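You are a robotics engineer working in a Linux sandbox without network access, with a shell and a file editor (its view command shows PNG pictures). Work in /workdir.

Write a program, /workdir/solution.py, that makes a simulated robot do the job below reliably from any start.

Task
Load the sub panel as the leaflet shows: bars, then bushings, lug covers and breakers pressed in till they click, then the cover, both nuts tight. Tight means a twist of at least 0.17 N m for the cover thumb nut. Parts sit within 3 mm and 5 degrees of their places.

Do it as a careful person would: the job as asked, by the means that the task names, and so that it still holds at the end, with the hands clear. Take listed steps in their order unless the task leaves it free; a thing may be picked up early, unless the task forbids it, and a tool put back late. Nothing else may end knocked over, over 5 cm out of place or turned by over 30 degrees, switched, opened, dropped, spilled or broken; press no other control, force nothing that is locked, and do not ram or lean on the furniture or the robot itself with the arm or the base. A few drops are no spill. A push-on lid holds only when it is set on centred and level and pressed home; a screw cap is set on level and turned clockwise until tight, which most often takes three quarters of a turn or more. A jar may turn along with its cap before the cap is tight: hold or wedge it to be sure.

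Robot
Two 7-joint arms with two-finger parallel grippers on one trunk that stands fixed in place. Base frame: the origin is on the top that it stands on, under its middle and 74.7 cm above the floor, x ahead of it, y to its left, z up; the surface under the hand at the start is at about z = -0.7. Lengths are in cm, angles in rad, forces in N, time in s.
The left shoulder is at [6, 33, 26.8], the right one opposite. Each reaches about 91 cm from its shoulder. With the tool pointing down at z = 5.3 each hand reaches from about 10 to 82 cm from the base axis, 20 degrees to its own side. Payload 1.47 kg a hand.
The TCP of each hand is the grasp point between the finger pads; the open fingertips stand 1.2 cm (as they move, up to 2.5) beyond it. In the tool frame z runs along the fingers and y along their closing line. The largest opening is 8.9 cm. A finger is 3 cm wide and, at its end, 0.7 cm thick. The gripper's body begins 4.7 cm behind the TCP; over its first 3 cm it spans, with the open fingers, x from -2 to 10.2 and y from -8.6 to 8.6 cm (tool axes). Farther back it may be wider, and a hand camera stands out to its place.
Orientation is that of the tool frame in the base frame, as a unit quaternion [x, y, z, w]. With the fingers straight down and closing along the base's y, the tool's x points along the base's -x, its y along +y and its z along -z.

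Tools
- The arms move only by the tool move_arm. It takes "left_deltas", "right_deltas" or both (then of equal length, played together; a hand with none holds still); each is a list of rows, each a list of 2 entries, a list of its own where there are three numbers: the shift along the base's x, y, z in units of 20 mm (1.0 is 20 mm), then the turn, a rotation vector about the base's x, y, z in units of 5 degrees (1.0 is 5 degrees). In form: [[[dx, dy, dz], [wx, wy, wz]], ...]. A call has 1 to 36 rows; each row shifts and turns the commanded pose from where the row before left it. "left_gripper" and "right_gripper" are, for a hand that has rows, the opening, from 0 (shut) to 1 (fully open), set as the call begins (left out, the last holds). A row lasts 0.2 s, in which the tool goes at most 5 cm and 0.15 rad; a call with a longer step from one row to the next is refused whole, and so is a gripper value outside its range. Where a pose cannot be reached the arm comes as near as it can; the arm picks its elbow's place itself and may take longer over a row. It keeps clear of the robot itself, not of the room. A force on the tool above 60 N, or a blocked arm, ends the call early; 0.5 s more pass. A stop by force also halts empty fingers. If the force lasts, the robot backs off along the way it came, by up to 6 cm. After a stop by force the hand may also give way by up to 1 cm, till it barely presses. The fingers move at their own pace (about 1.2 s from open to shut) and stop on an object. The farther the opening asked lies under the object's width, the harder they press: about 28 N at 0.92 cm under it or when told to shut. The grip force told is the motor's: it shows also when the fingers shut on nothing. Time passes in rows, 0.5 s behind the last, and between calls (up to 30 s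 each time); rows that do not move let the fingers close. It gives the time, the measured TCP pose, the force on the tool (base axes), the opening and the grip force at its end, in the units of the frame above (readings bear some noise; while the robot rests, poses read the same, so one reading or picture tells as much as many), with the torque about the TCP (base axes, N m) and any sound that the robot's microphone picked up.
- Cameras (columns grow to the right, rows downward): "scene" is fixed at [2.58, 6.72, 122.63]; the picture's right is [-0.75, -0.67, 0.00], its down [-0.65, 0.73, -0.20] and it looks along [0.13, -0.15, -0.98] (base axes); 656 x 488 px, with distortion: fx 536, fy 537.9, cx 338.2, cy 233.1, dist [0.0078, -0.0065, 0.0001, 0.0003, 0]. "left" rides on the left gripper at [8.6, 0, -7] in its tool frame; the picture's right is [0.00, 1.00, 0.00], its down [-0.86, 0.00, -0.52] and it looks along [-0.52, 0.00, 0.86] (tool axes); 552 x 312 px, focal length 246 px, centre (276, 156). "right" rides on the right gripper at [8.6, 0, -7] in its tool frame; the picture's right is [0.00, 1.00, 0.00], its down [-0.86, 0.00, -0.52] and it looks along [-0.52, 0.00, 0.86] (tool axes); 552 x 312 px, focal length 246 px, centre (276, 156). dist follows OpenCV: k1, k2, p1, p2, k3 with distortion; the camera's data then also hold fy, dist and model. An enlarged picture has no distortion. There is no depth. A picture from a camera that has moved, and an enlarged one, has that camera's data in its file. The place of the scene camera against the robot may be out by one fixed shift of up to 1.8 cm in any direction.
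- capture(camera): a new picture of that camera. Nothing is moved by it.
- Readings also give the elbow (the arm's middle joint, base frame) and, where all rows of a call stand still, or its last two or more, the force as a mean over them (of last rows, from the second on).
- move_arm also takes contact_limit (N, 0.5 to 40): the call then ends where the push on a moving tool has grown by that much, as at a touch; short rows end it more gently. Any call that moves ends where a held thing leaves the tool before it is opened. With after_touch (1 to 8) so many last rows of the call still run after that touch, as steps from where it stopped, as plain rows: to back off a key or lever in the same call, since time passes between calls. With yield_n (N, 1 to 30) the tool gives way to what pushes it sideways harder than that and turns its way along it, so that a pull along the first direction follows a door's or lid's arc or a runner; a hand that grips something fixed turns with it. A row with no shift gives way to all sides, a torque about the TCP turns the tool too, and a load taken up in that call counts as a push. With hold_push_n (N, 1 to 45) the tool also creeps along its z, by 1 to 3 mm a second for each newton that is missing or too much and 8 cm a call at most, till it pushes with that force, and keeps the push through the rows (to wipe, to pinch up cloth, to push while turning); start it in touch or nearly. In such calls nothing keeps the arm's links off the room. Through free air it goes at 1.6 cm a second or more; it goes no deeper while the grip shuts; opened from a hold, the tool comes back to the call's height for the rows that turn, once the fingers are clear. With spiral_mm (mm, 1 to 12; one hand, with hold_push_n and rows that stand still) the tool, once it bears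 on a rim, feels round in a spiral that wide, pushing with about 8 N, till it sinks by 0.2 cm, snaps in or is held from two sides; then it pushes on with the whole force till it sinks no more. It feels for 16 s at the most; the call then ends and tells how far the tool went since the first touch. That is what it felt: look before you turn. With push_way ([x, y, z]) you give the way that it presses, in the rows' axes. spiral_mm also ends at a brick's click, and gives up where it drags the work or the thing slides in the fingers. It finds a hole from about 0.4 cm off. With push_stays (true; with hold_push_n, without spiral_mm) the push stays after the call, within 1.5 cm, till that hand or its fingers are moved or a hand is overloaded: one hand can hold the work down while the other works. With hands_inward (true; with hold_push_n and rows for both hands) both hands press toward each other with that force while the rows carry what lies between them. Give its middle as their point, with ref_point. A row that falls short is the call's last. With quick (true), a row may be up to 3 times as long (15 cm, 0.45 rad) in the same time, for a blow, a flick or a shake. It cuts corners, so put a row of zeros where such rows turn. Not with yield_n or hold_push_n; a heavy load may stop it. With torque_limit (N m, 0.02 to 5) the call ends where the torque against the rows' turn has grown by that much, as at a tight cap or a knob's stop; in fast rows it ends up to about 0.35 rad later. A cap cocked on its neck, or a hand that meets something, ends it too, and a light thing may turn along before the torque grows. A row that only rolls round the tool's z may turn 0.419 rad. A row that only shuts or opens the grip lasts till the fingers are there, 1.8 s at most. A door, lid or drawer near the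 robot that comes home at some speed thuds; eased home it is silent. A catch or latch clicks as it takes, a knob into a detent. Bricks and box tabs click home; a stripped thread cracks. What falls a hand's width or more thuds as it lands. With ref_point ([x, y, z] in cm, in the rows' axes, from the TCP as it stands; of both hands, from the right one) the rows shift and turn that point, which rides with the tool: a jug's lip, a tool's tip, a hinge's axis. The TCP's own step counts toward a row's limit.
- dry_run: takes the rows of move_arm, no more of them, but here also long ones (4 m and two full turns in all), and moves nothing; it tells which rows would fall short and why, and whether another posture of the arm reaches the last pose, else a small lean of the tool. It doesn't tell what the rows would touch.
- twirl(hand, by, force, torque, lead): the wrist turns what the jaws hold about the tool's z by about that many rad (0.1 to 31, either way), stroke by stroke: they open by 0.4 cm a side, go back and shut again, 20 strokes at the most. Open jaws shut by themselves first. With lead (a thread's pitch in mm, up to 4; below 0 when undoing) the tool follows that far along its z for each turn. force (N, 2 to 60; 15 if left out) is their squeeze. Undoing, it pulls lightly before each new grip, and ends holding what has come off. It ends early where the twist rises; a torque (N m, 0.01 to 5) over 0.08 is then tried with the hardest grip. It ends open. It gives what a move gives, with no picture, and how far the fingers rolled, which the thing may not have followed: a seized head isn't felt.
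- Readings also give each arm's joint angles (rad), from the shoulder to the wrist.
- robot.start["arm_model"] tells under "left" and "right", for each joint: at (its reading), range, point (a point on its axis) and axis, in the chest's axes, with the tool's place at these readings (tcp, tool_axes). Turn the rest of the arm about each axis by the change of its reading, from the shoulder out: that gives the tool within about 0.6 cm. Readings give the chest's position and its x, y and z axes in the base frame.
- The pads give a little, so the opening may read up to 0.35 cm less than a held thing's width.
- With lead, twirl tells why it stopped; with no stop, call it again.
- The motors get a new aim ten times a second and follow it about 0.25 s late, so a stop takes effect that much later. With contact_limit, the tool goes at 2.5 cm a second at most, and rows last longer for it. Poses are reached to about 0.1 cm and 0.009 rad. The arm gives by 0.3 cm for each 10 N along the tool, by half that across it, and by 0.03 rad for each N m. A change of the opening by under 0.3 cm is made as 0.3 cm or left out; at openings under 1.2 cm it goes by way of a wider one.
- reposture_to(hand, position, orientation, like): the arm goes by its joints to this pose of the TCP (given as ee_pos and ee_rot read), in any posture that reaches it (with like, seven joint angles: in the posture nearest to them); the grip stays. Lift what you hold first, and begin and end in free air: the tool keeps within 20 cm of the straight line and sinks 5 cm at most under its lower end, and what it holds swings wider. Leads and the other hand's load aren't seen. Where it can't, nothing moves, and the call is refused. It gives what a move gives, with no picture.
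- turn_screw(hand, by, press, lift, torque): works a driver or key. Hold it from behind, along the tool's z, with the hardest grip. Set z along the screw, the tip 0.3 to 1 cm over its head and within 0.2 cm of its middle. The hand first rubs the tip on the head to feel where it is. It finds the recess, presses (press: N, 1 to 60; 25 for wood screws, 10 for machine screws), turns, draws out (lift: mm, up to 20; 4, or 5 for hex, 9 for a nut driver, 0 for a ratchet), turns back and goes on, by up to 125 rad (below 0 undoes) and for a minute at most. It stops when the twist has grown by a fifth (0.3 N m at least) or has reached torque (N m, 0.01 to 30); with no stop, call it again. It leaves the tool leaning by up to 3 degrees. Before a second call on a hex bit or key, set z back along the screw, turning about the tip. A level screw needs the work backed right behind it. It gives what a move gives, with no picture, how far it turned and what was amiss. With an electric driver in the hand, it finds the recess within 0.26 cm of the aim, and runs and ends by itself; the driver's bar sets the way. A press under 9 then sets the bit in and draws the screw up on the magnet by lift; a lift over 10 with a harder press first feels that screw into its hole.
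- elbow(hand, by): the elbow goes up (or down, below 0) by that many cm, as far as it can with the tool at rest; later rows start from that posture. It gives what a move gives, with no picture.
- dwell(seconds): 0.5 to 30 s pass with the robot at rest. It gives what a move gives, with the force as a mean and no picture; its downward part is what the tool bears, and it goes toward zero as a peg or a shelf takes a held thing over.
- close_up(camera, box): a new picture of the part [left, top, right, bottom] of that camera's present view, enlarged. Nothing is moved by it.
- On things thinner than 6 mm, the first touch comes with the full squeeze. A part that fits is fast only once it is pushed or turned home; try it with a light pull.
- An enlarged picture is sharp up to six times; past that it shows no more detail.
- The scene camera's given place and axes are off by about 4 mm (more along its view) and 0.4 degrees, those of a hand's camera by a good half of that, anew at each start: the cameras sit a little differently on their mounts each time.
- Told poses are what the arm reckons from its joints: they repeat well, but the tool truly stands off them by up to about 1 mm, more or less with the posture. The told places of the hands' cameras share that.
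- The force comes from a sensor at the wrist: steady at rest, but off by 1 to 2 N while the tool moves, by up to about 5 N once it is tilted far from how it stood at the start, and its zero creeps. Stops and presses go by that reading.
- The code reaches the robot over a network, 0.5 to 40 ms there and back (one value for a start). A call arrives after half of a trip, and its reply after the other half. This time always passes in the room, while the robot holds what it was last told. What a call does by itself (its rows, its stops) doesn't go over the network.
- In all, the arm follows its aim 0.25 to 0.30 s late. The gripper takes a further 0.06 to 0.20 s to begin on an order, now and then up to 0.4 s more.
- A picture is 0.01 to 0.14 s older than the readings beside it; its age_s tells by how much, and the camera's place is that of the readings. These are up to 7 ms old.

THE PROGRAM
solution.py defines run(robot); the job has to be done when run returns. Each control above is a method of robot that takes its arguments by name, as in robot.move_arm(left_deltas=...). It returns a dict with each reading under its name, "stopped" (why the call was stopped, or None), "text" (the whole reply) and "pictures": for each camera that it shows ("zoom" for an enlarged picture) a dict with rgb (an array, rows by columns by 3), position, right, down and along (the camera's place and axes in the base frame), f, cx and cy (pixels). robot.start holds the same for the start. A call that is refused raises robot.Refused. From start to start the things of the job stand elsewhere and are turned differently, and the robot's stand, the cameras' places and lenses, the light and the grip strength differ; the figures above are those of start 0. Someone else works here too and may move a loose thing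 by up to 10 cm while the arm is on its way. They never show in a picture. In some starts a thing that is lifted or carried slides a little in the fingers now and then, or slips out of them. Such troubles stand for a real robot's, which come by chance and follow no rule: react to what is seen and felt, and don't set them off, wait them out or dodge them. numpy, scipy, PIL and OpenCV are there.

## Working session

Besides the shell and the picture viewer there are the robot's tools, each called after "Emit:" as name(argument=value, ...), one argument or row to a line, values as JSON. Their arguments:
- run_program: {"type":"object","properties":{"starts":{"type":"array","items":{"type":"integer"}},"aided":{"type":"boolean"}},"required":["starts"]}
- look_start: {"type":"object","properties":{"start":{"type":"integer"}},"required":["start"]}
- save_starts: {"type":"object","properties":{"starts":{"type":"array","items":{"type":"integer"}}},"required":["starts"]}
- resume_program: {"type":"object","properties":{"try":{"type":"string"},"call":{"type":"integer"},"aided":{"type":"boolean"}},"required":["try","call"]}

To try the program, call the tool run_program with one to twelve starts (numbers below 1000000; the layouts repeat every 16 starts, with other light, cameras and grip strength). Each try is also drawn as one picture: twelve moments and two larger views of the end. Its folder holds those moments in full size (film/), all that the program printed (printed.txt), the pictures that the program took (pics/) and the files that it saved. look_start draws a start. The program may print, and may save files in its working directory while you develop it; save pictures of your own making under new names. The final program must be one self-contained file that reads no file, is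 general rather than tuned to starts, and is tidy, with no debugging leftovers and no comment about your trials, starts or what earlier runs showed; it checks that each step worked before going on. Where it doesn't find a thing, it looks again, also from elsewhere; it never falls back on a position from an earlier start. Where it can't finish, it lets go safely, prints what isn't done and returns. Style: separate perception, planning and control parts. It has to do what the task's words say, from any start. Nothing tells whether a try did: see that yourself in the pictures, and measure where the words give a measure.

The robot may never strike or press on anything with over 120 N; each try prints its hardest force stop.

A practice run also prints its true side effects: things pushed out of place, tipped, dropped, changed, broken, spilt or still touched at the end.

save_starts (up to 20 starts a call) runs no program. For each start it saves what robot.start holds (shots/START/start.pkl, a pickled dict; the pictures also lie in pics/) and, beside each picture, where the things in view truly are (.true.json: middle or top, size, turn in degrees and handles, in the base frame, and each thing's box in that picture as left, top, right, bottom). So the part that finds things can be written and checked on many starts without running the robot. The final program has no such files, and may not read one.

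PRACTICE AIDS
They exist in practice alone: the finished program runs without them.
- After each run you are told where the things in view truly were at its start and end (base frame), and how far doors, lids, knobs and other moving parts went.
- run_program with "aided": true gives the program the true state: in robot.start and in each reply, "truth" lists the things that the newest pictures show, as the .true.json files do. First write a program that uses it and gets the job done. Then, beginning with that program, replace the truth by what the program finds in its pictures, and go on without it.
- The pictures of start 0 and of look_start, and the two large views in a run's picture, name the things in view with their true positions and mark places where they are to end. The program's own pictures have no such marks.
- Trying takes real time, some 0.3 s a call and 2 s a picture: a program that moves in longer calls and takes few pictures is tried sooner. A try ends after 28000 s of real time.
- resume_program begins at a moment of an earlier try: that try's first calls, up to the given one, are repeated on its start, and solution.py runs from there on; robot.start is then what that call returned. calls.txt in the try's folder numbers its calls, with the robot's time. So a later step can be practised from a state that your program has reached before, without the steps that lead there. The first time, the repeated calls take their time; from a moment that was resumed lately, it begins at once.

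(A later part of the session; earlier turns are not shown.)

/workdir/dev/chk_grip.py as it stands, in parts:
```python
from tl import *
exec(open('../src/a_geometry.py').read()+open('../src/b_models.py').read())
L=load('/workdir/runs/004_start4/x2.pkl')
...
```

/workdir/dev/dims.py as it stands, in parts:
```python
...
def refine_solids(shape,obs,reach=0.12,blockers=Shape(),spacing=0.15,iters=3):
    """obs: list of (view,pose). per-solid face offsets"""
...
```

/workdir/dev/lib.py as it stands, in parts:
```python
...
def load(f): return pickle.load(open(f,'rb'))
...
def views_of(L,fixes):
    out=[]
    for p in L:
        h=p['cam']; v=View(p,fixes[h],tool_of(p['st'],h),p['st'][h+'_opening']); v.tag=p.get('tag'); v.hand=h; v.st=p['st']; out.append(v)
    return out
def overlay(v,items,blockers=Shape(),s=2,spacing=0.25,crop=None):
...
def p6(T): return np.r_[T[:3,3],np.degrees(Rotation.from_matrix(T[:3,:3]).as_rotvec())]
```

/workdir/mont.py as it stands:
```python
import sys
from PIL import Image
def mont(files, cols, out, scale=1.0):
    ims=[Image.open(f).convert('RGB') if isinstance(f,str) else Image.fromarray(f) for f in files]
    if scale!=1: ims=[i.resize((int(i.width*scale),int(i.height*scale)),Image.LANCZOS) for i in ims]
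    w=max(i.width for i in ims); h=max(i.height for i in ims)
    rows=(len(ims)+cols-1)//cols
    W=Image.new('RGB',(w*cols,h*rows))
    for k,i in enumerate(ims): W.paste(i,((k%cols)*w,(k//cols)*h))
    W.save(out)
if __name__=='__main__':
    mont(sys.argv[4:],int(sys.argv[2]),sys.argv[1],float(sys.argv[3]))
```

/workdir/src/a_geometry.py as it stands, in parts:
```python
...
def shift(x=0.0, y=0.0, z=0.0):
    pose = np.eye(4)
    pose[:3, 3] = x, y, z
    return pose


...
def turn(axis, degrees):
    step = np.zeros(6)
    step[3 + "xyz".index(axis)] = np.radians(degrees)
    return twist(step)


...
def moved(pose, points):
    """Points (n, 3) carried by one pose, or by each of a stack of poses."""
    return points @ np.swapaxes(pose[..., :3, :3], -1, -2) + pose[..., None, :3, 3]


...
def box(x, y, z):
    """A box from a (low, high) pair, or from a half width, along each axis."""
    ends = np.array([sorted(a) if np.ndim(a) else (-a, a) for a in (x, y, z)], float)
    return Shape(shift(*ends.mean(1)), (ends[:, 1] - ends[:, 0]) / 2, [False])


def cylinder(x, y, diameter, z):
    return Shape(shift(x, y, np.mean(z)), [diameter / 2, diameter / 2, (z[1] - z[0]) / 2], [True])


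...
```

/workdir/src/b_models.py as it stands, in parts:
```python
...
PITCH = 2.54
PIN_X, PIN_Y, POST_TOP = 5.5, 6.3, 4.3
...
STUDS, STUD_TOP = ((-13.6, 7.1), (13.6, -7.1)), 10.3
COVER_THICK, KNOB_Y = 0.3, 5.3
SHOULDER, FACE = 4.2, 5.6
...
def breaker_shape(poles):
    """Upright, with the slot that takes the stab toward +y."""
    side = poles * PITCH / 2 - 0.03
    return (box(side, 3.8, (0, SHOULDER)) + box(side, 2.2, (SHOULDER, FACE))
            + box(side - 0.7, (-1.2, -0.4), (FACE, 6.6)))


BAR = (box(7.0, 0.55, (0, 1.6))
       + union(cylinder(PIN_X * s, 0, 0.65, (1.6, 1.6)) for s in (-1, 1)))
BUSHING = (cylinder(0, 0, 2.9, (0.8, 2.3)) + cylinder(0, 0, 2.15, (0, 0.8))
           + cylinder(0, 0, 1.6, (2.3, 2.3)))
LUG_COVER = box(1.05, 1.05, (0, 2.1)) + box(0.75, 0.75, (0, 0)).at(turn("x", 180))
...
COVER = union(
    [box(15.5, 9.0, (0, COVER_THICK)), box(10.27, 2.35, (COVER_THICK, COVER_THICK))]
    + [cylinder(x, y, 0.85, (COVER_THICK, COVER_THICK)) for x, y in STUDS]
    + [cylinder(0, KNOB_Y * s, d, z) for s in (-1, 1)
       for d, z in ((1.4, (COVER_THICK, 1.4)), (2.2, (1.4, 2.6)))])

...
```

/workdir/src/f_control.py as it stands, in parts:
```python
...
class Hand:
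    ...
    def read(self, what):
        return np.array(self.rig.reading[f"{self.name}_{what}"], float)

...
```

View /tmp/m.png

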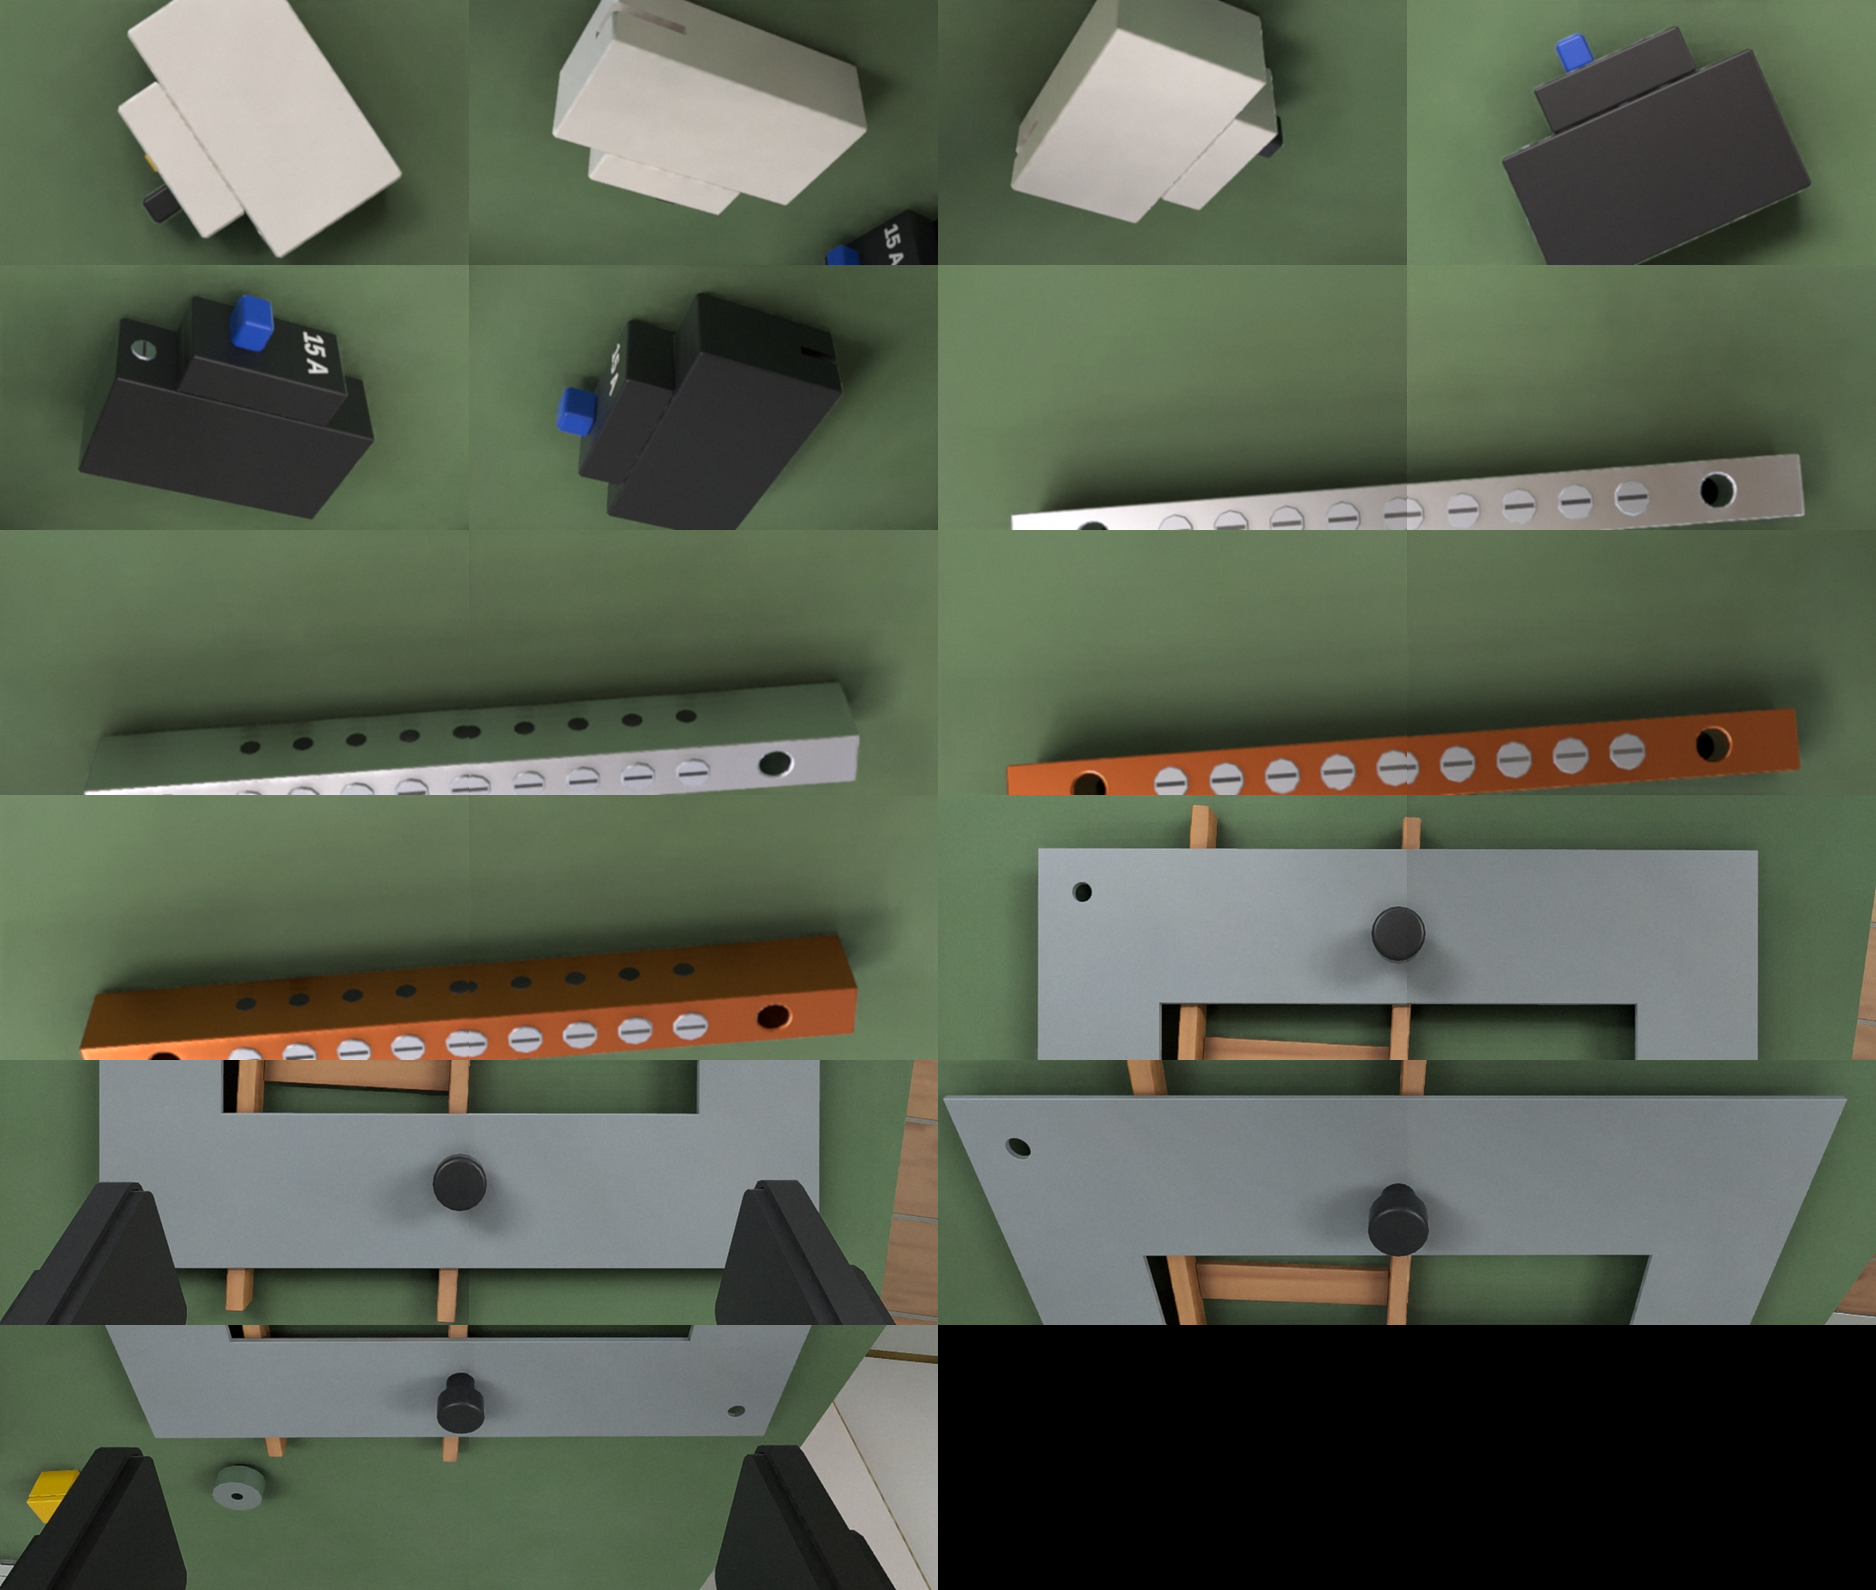

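```bash
cd /workdir/dev; cat > t_parts.py <<'E'
from dims import *
P,fx=load('/workdir/dev/cal4.pkl'); z0=P[2,3]
V=views_of(load('/workdir/runs/007_start4/x4.pkl'),fx); ims=[]
B=breaker_shape(1); obs=[]
for tag,c,yaw in (('white',(28.8,-29.9),-28),('black',(41.1,-27.1),-128)):
    W=[v for v in V if v.tag==tag]; best=[]
    for s in (-90,90):
        for y in (0,90,180,270):
            T=shift(*c,z0+1.24)@turn('z',yaw+y)@turn('y',s)@shift(z=-3.3)
            T,sup=fit(B,T,W,(1,1,.05,0,0,.1)); best.append((sup,s,y,T))
    best.sort(key=lambda b:-b[0]); print([(round(b[0],2),b[1],b[2]) for b in best]); T=best[0][3]
    T,sup=fit(B,T,W,(1,1,.05,0,0,.1));print(moved(T,np.array([[0,0,3.3]])))
    obs+=[(v,T) for v in W]; ims+=[overlay(v,[(B,T)],s=1.5) for v in W]
refine_solids(B,obs,reach=0.2)
obs=[]
for k,c,yaw in ((0,(33.1,-47.7),152),(4,(53.5,-38.9),-28)):
    W=[v for v in V if v.tag=='bar'][k:k+4]
    T,sup=fit(BAR,shift(*c,z0)@turn('z',yaw),W,(1,1,.1,0,0,.1)); print(p6(T),sup); obs+=[(v,T) for v in W]; ims+=[overlay(W[2],[(BAR,T)],s=1.5)]
refine_solids(BAR,obs,reach=0.2)
# left lens from survey of the same layout is not the same start: fit cover + use loosely
W=[v for v in V if v.tag=='cover']
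T,sup=fit(COVER,shift(31.2,44.5,0.8)@turn('z',99),W,(1,1,1,.1,.1,.1),reach=0.8); T,sup=fit(COVER,T,W,(1,1,1,.1,.1,.1)); print(p6(T),sup)
for a in (W[:4],W[4:]):
    T1,sup=fit(COVER,T,a,(1,1,1,.1,.1,.1)); print(p6(T1),sup); obs=obs+[(v,T1) for v in a]
refine_solids(COVER,obs[8:],reach=0.4,iters=5)
ims+=[overlay(v,[(COVER,t)],s=1.5) for v,t in (obs[8],)]
mont(ims,3,'/tmp/m.png',0.75)
E
python3 t_parts.py
```

```text
[(0.13, 90, 0), (0.12, -90, 180), (0.11, -90, 90), (0.1, -90, 0), (0.1, 90, 180), (0.1, 90, 270), (0.09, -90, 270), (0.09, 90, 90)]
[[ 28.915 -29.652   0.623]]
[(0.17, 90, 0), (0.16, -90, 180), (0.12, -90, 90), (0.11, 90, 270), (0.1, -90, 270), (0.1, 90, 90), (0.1, 90, 180), (0.09, -90, 0)]
[[ 41.287 -27.184   0.683]]
0 box x -1.23 1.21 y -3.80 3.81 z -0.00 4.21 [235  46 111  53 112 115]
1 box x -1.23 1.25 y -2.19 2.18 z 4.18 5.62 [93 14 41 31 49 96]
2 box x -0.51 0.54 y -1.20 -0.37 z 5.63 6.58 [46 11 44 59  4 42]
[ 33.17  -47.687  -0.645  -0.      0.    151.95 ] 0.8596513271331787
[ 53.575 -38.791  -0.56   -0.     -0.    -28.002] 0.7622759938240051
0 box x -7.00 7.00 y -0.55 0.55 z 0.02 1.59 [ 35  32 358 324 173 269]
1 cyl -5.52 -0.00 d 0.57 z 1.57 1.57 [26 27 32  0  0 28]
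2 cyl 5.49 -0.00 d 0.58 z 1.57 1.57 [21 22 26  0  0 21]
[31.301 44.134  0.649  0.065  0.258 98.657] 0.8471349477767944
[31.282 44.163  0.626 -0.24  -0.057 98.676] 0.8733188509941101
[31.289 44.14   0.659 -0.008  0.338 98.555] 0.8755866289138794
0 box x -15.56 15.56 y -9.05 9.05 z 0.17 0.19 [ 208  203  340  613  204 1161]
1 box x -10.18 10.19 y -2.34 2.34 z 0.28 0.28 [ 57  58 264 265   0 377]
2 cyl -13.60 7.11 d 0.83 z 0.32 0.32 [29 31 33  0  0 27]
3 cyl 13.60 -7.10 d 0.81 z 0.30 0.30 [12 13 16  0  0 14]
4 cyl -0.01 -5.17 d 1.34 z 0.16 1.40 [12  9 15  0  8  0]
5 cyl -0.00 -5.00 d 2.14 z 1.50 2.51 [122 106 138   0  14  42]
6 cyl -0.01 5.10 d 1.30 z 0.42 1.40 [8 8 9 0 7 0]
7 cyl 0.00 4.98 d 2.14 z 1.45 2.49 [125 107 141   0  12  41]
```

View /tmp/m.png

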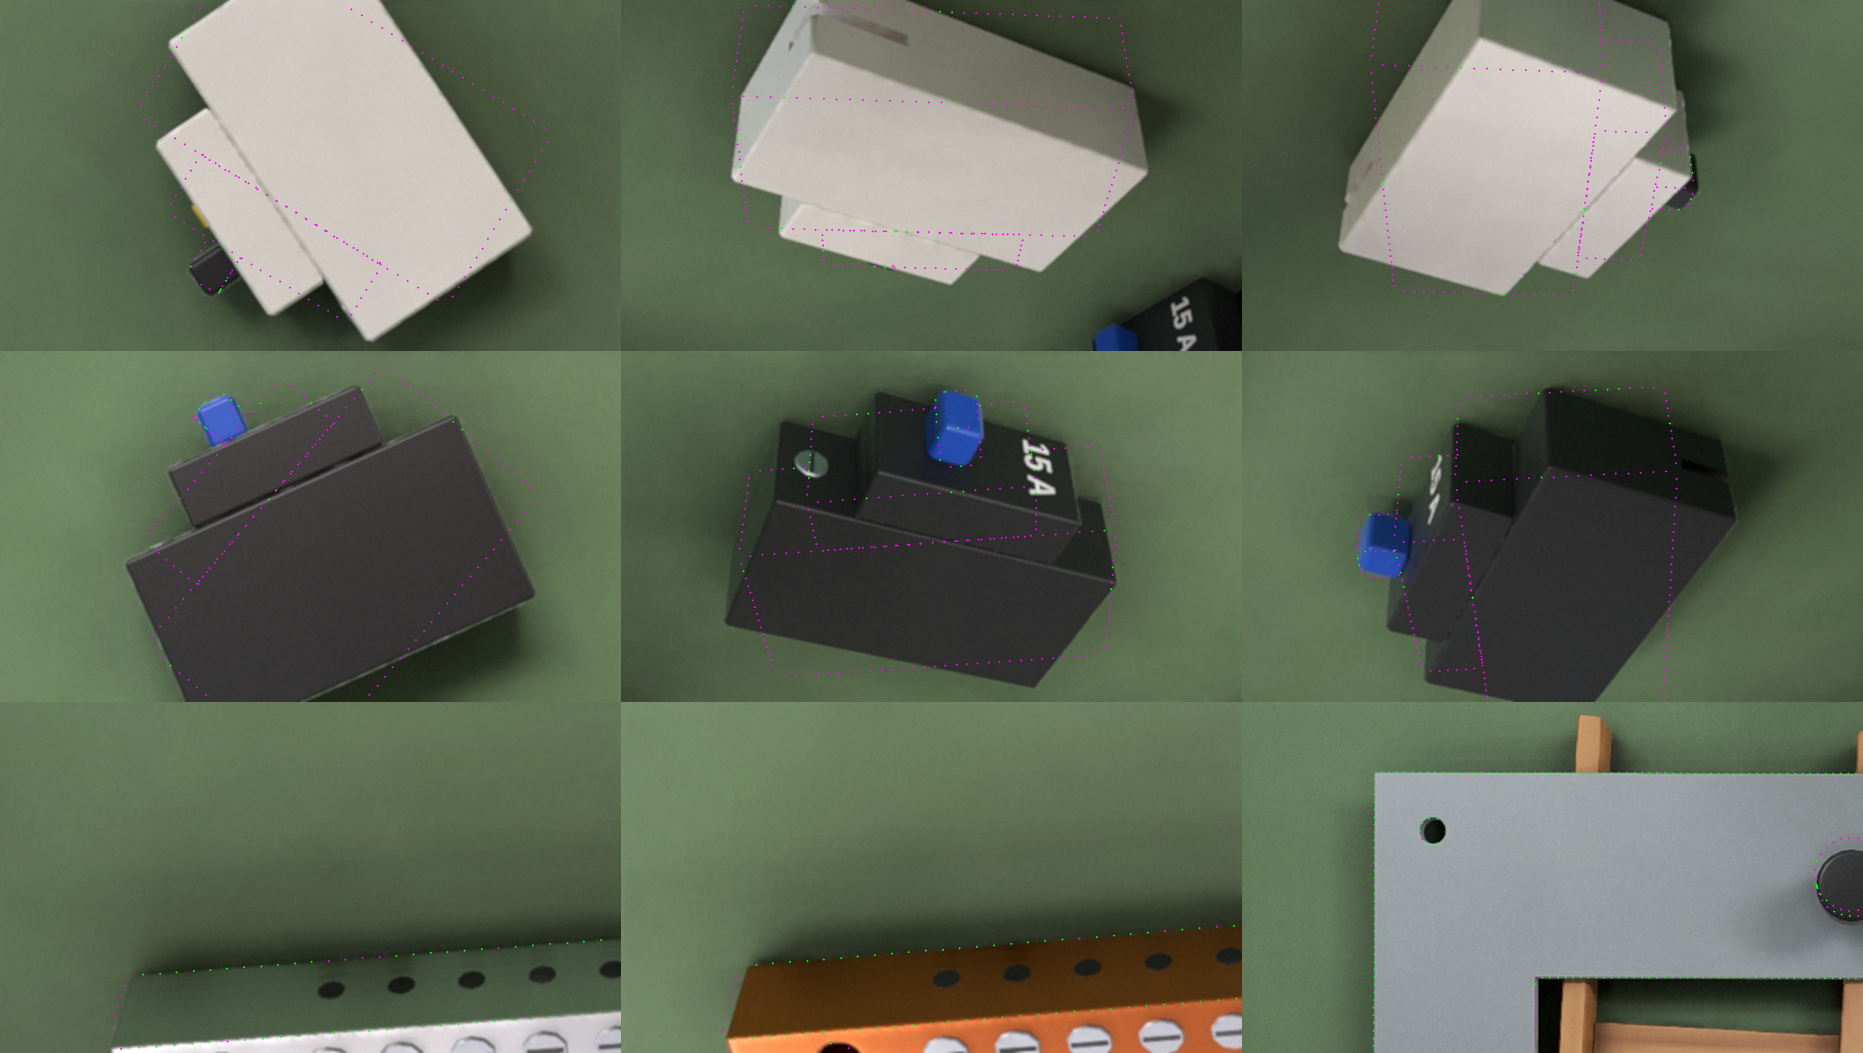

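```bash
cd /workdir/dev; cat > t_parts.py <<'E'
from dims import *
P,fx=load('/workdir/dev/cal4.pkl'); z0=P[2,3]
V=views_of(load('/workdir/runs/007_start4/x4.pkl'),fx); ims=[]
B=breaker_shape(1); obs=[]
for tag,c,yaw in (('white',(28.8,-29.9),-28),('black',(41.1,-27.1),-128)):
    W=[v for v in V if v.tag==tag]; best=[]
    for s in (-90,90):
        for y in range(0,360,10):
            T=shift(*c,z0+1.24)@turn('z',y)@turn('y',s)@shift(z=-3.3)
            T,sup=fit(B,T,W,(1,1,.05,0,0,.3),reach=0.7); best.append((sup,s,y,T))
    best.sort(key=lambda b:-b[0]); print([(round(b[0],2),b[1],b[2]) for b in best[:6]]); T=best[0][3]
    T,sup=fit(B,T,W,(1,1,.05,0,0,.1));print(moved(T,np.array([[0,0,3.3]])))
    obs+=[(v,T) for v in W]; ims+=[overlay(v,[(B,T)],s=1.5) for v in W]
refine_solids(B,obs,reach=0.25,iters=5)
V=views_of(load('/workdir/runs/006_start4/x3.pkl'),fx)
mont(ims+[cv2.resize(v.rgb,None,fx=1.5,fy=1.5) for v in V],3,'/tmp/m.png',0.7)
E
python3 t_parts.py
```

```text
[(0.56, -90, 110), (0.56, -90, 120), (0.56, -90, 130), (0.56, -90, 140), (0.55, 90, 290), (0.55, 90, 320)]
[[ 28.853 -29.916   0.566]]
[(0.6, -90, 30), (0.6, -90, 40), (0.59, -90, 10), (0.59, -90, 20), (0.53, 90, 190), (0.52, 90, 200)]
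[[ 41.195 -26.988   0.563]]
0 box x -1.11 1.22 y -3.79 3.75 z 0.01 4.19 [165 732 240 269 407 389]
1 box x -1.11 1.24 y -2.17 2.17 z 4.20 5.57 [ 56 280 118 124 205 280]
2 box x -0.44 0.56 y -1.17 -0.35 z 5.65 6.58 [23 70 64 84 45 73]
```

View /tmp/m.png

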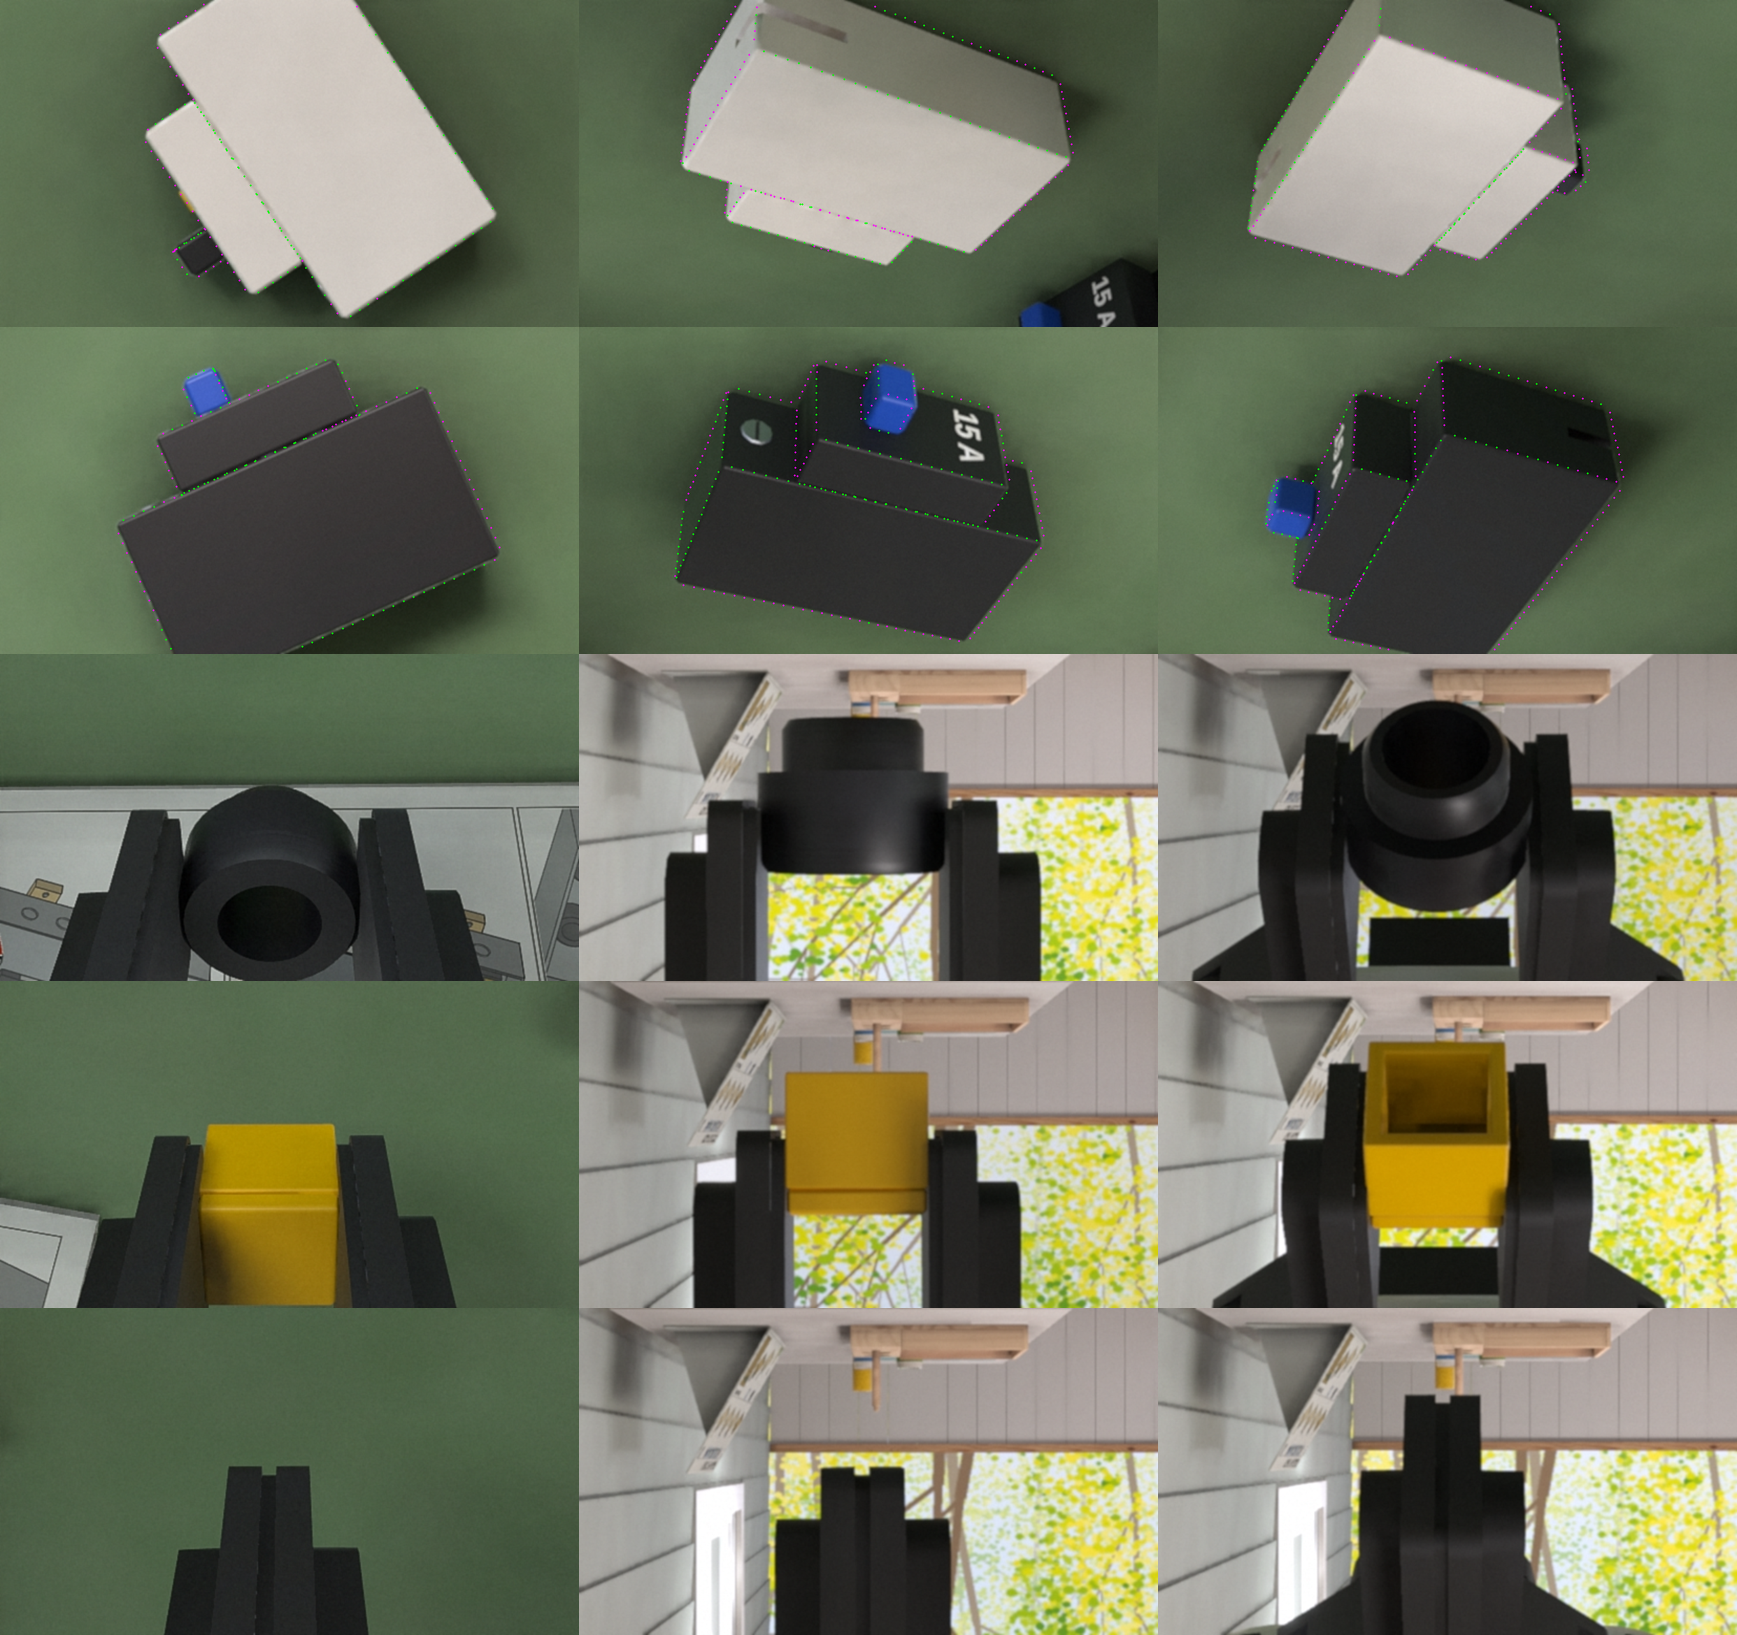

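```bash
cd /workdir; python3 - <<'E'
s=open('src/b_models.py').read()
s=s.replace("COVER_THICK, KNOB_Y = 0.3, 5.3","COVER_THICK, KNOB_Y = 0.25, 5.0")
s=s.replace("box(15.5, 9.0, (0, COVER_THICK)), box(10.27, 2.35,","box(15.55, 9.05, (0, COVER_THICK)), box(10.2, 2.35,")
s=s.replace("cylinder(x, y, 0.85,","cylinder(x, y, 0.82,").replace("((1.4, (COVER_THICK, 1.4)), (2.2, (1.4, 2.6)))","((1.35, (COVER_THICK, 1.4)), (2.17, (1.4, 2.5)))")
s=s.replace("cylinder(PIN_X * s, 0, 0.65,","cylinder(PIN_X * s, 0, 0.6,")
s=s.replace("side = poles * PITCH / 2 - 0.03","side = poles * PITCH / 2 - 0.05").replace("box(side, 3.8, (0, SHOULDER)) + box(side, 2.2, (SHOULDER, FACE))","box(side, 3.78, (0, SHOULDER)) + box(side, 2.18, (SHOULDER, FACE))")
s=s.replace("cylinder(0, 0, 1.6, (2.3, 2.3))","cylinder(0, 0, 1.7, (2.3, 2.3))")
open('src/b_models.py','w').write(s)
E
cat > dev/t_seg.py <<'E'
from lib import *
fx={'left':np.eye(4),'right':np.eye(4)}
V=[v for v in views_of(load('/workdir/runs/008_start20/survey.pkl'),fx) if v.focal>300]
def chroma(rgb):
    l=np.log(cv2.GaussianBlur(rgb.astype(np.float32),(0,0),0.8)+6); return np.dstack([l[...,0]-l[...,1],l[...,2]-l[...,1]])
for v in V[::2]:
    c=chroma(v.rgb).reshape(-1,2); g=c[(c[:,0]<-0.12)&(c[:,1]<-0.12)]
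    if len(g)>2000: print(v.hand,len(g),np.median(g,0),np.percentile(g,[5,95],axis=0).T.ravel(), np.median(v.rgb.reshape(-1,3)[(c[:,0]<-0.12)&(c[:,1]<-0.12)],0))
ims=[]
for k in (0,1,13,17,25,28):
    v=V[k]; c=chroma(v.rgb); G=-(c[...,0]+c[...,1])/2; H=c[...,0]-c[...,1]
    ims+=[v.rgb,cv2.applyColorMap(np.uint8(np.clip(G*400+30,0,255)),cv2.COLORMAP_TURBO)[...,::-1],cv2.applyColorMap(np.uint8(np.clip(H*400+128,0,255)),cv2.COLORMAP_TURBO)[...,::-1]]
mont(ims,3,'/tmp/m.png',0.9)
E
cd dev; python3 t_seg.py
```

```text
right 86214 [-0.209 -0.233] [-0.228 -0.187 -0.249 -0.214] [ 94. 118.  92.]
right 50999 [-0.187 -0.214] [-0.201 -0.174 -0.231 -0.198] [158. 192. 154.]
right 113524 [-0.212 -0.235] [-0.234 -0.18  -0.253 -0.21 ] [ 96. 121.  94.]
right 79245 [-0.193 -0.224] [-0.217 -0.175 -0.243 -0.205] [120. 147. 116.]
right 79171 [-0.199 -0.231] [-0.228 -0.172 -0.258 -0.204] [ 89. 112.  87.]
right 89537 [-0.198 -0.228] [-0.228 -0.139 -0.247 -0.193] [108. 134. 105.]
right 64756 [-0.197 -0.232] [-0.215 -0.176 -0.25  -0.203] [114. 141. 110.]
right 98858 [-0.204 -0.229] [-0.23  -0.179 -0.25  -0.206] [108. 137. 106.]
right 76259 [-0.196 -0.239] [-0.216 -0.174 -0.262 -0.218] [ 98. 122.  94.]
right 58086 [-0.199 -0.23 ] [-0.231 -0.157 -0.259 -0.196] [ 92. 115.  90.]
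left 67875 [-0.196 -0.219] [-0.213 -0.177 -0.233 -0.204] [ 99. 122.  97.]
left 7950 [-0.198 -0.218] [-0.208 -0.182 -0.229 -0.205] [ 97. 120.  95.]
left 88148 [-0.199 -0.221] [-0.217 -0.181 -0.237 -0.206] [ 99. 122.  97.]
left 12956 [-0.198 -0.219] [-0.21  -0.181 -0.229 -0.207] [109. 134. 106.]
left 63386 [-0.19  -0.222] [-0.208 -0.173 -0.246 -0.208] [100. 122.  97.]
left 97241 [-0.193 -0.217] [-0.212 -0.178 -0.234 -0.203] [109. 134. 107.]
left 89801 [-0.2  -0.21] [-0.223 -0.172 -0.227 -0.193] [101. 126. 100.]
left 59240 [-0.194 -0.223] [-0.214 -0.175 -0.238 -0.207] [ 95. 117.  92.]
left 95839 [-0.19  -0.202] [-0.206 -0.173 -0.217 -0.18 ] [134. 164. 132.]
left 92308 [-0.202 -0.211] [-0.224 -0.178 -0.231 -0.193] [108. 134. 107.]
```

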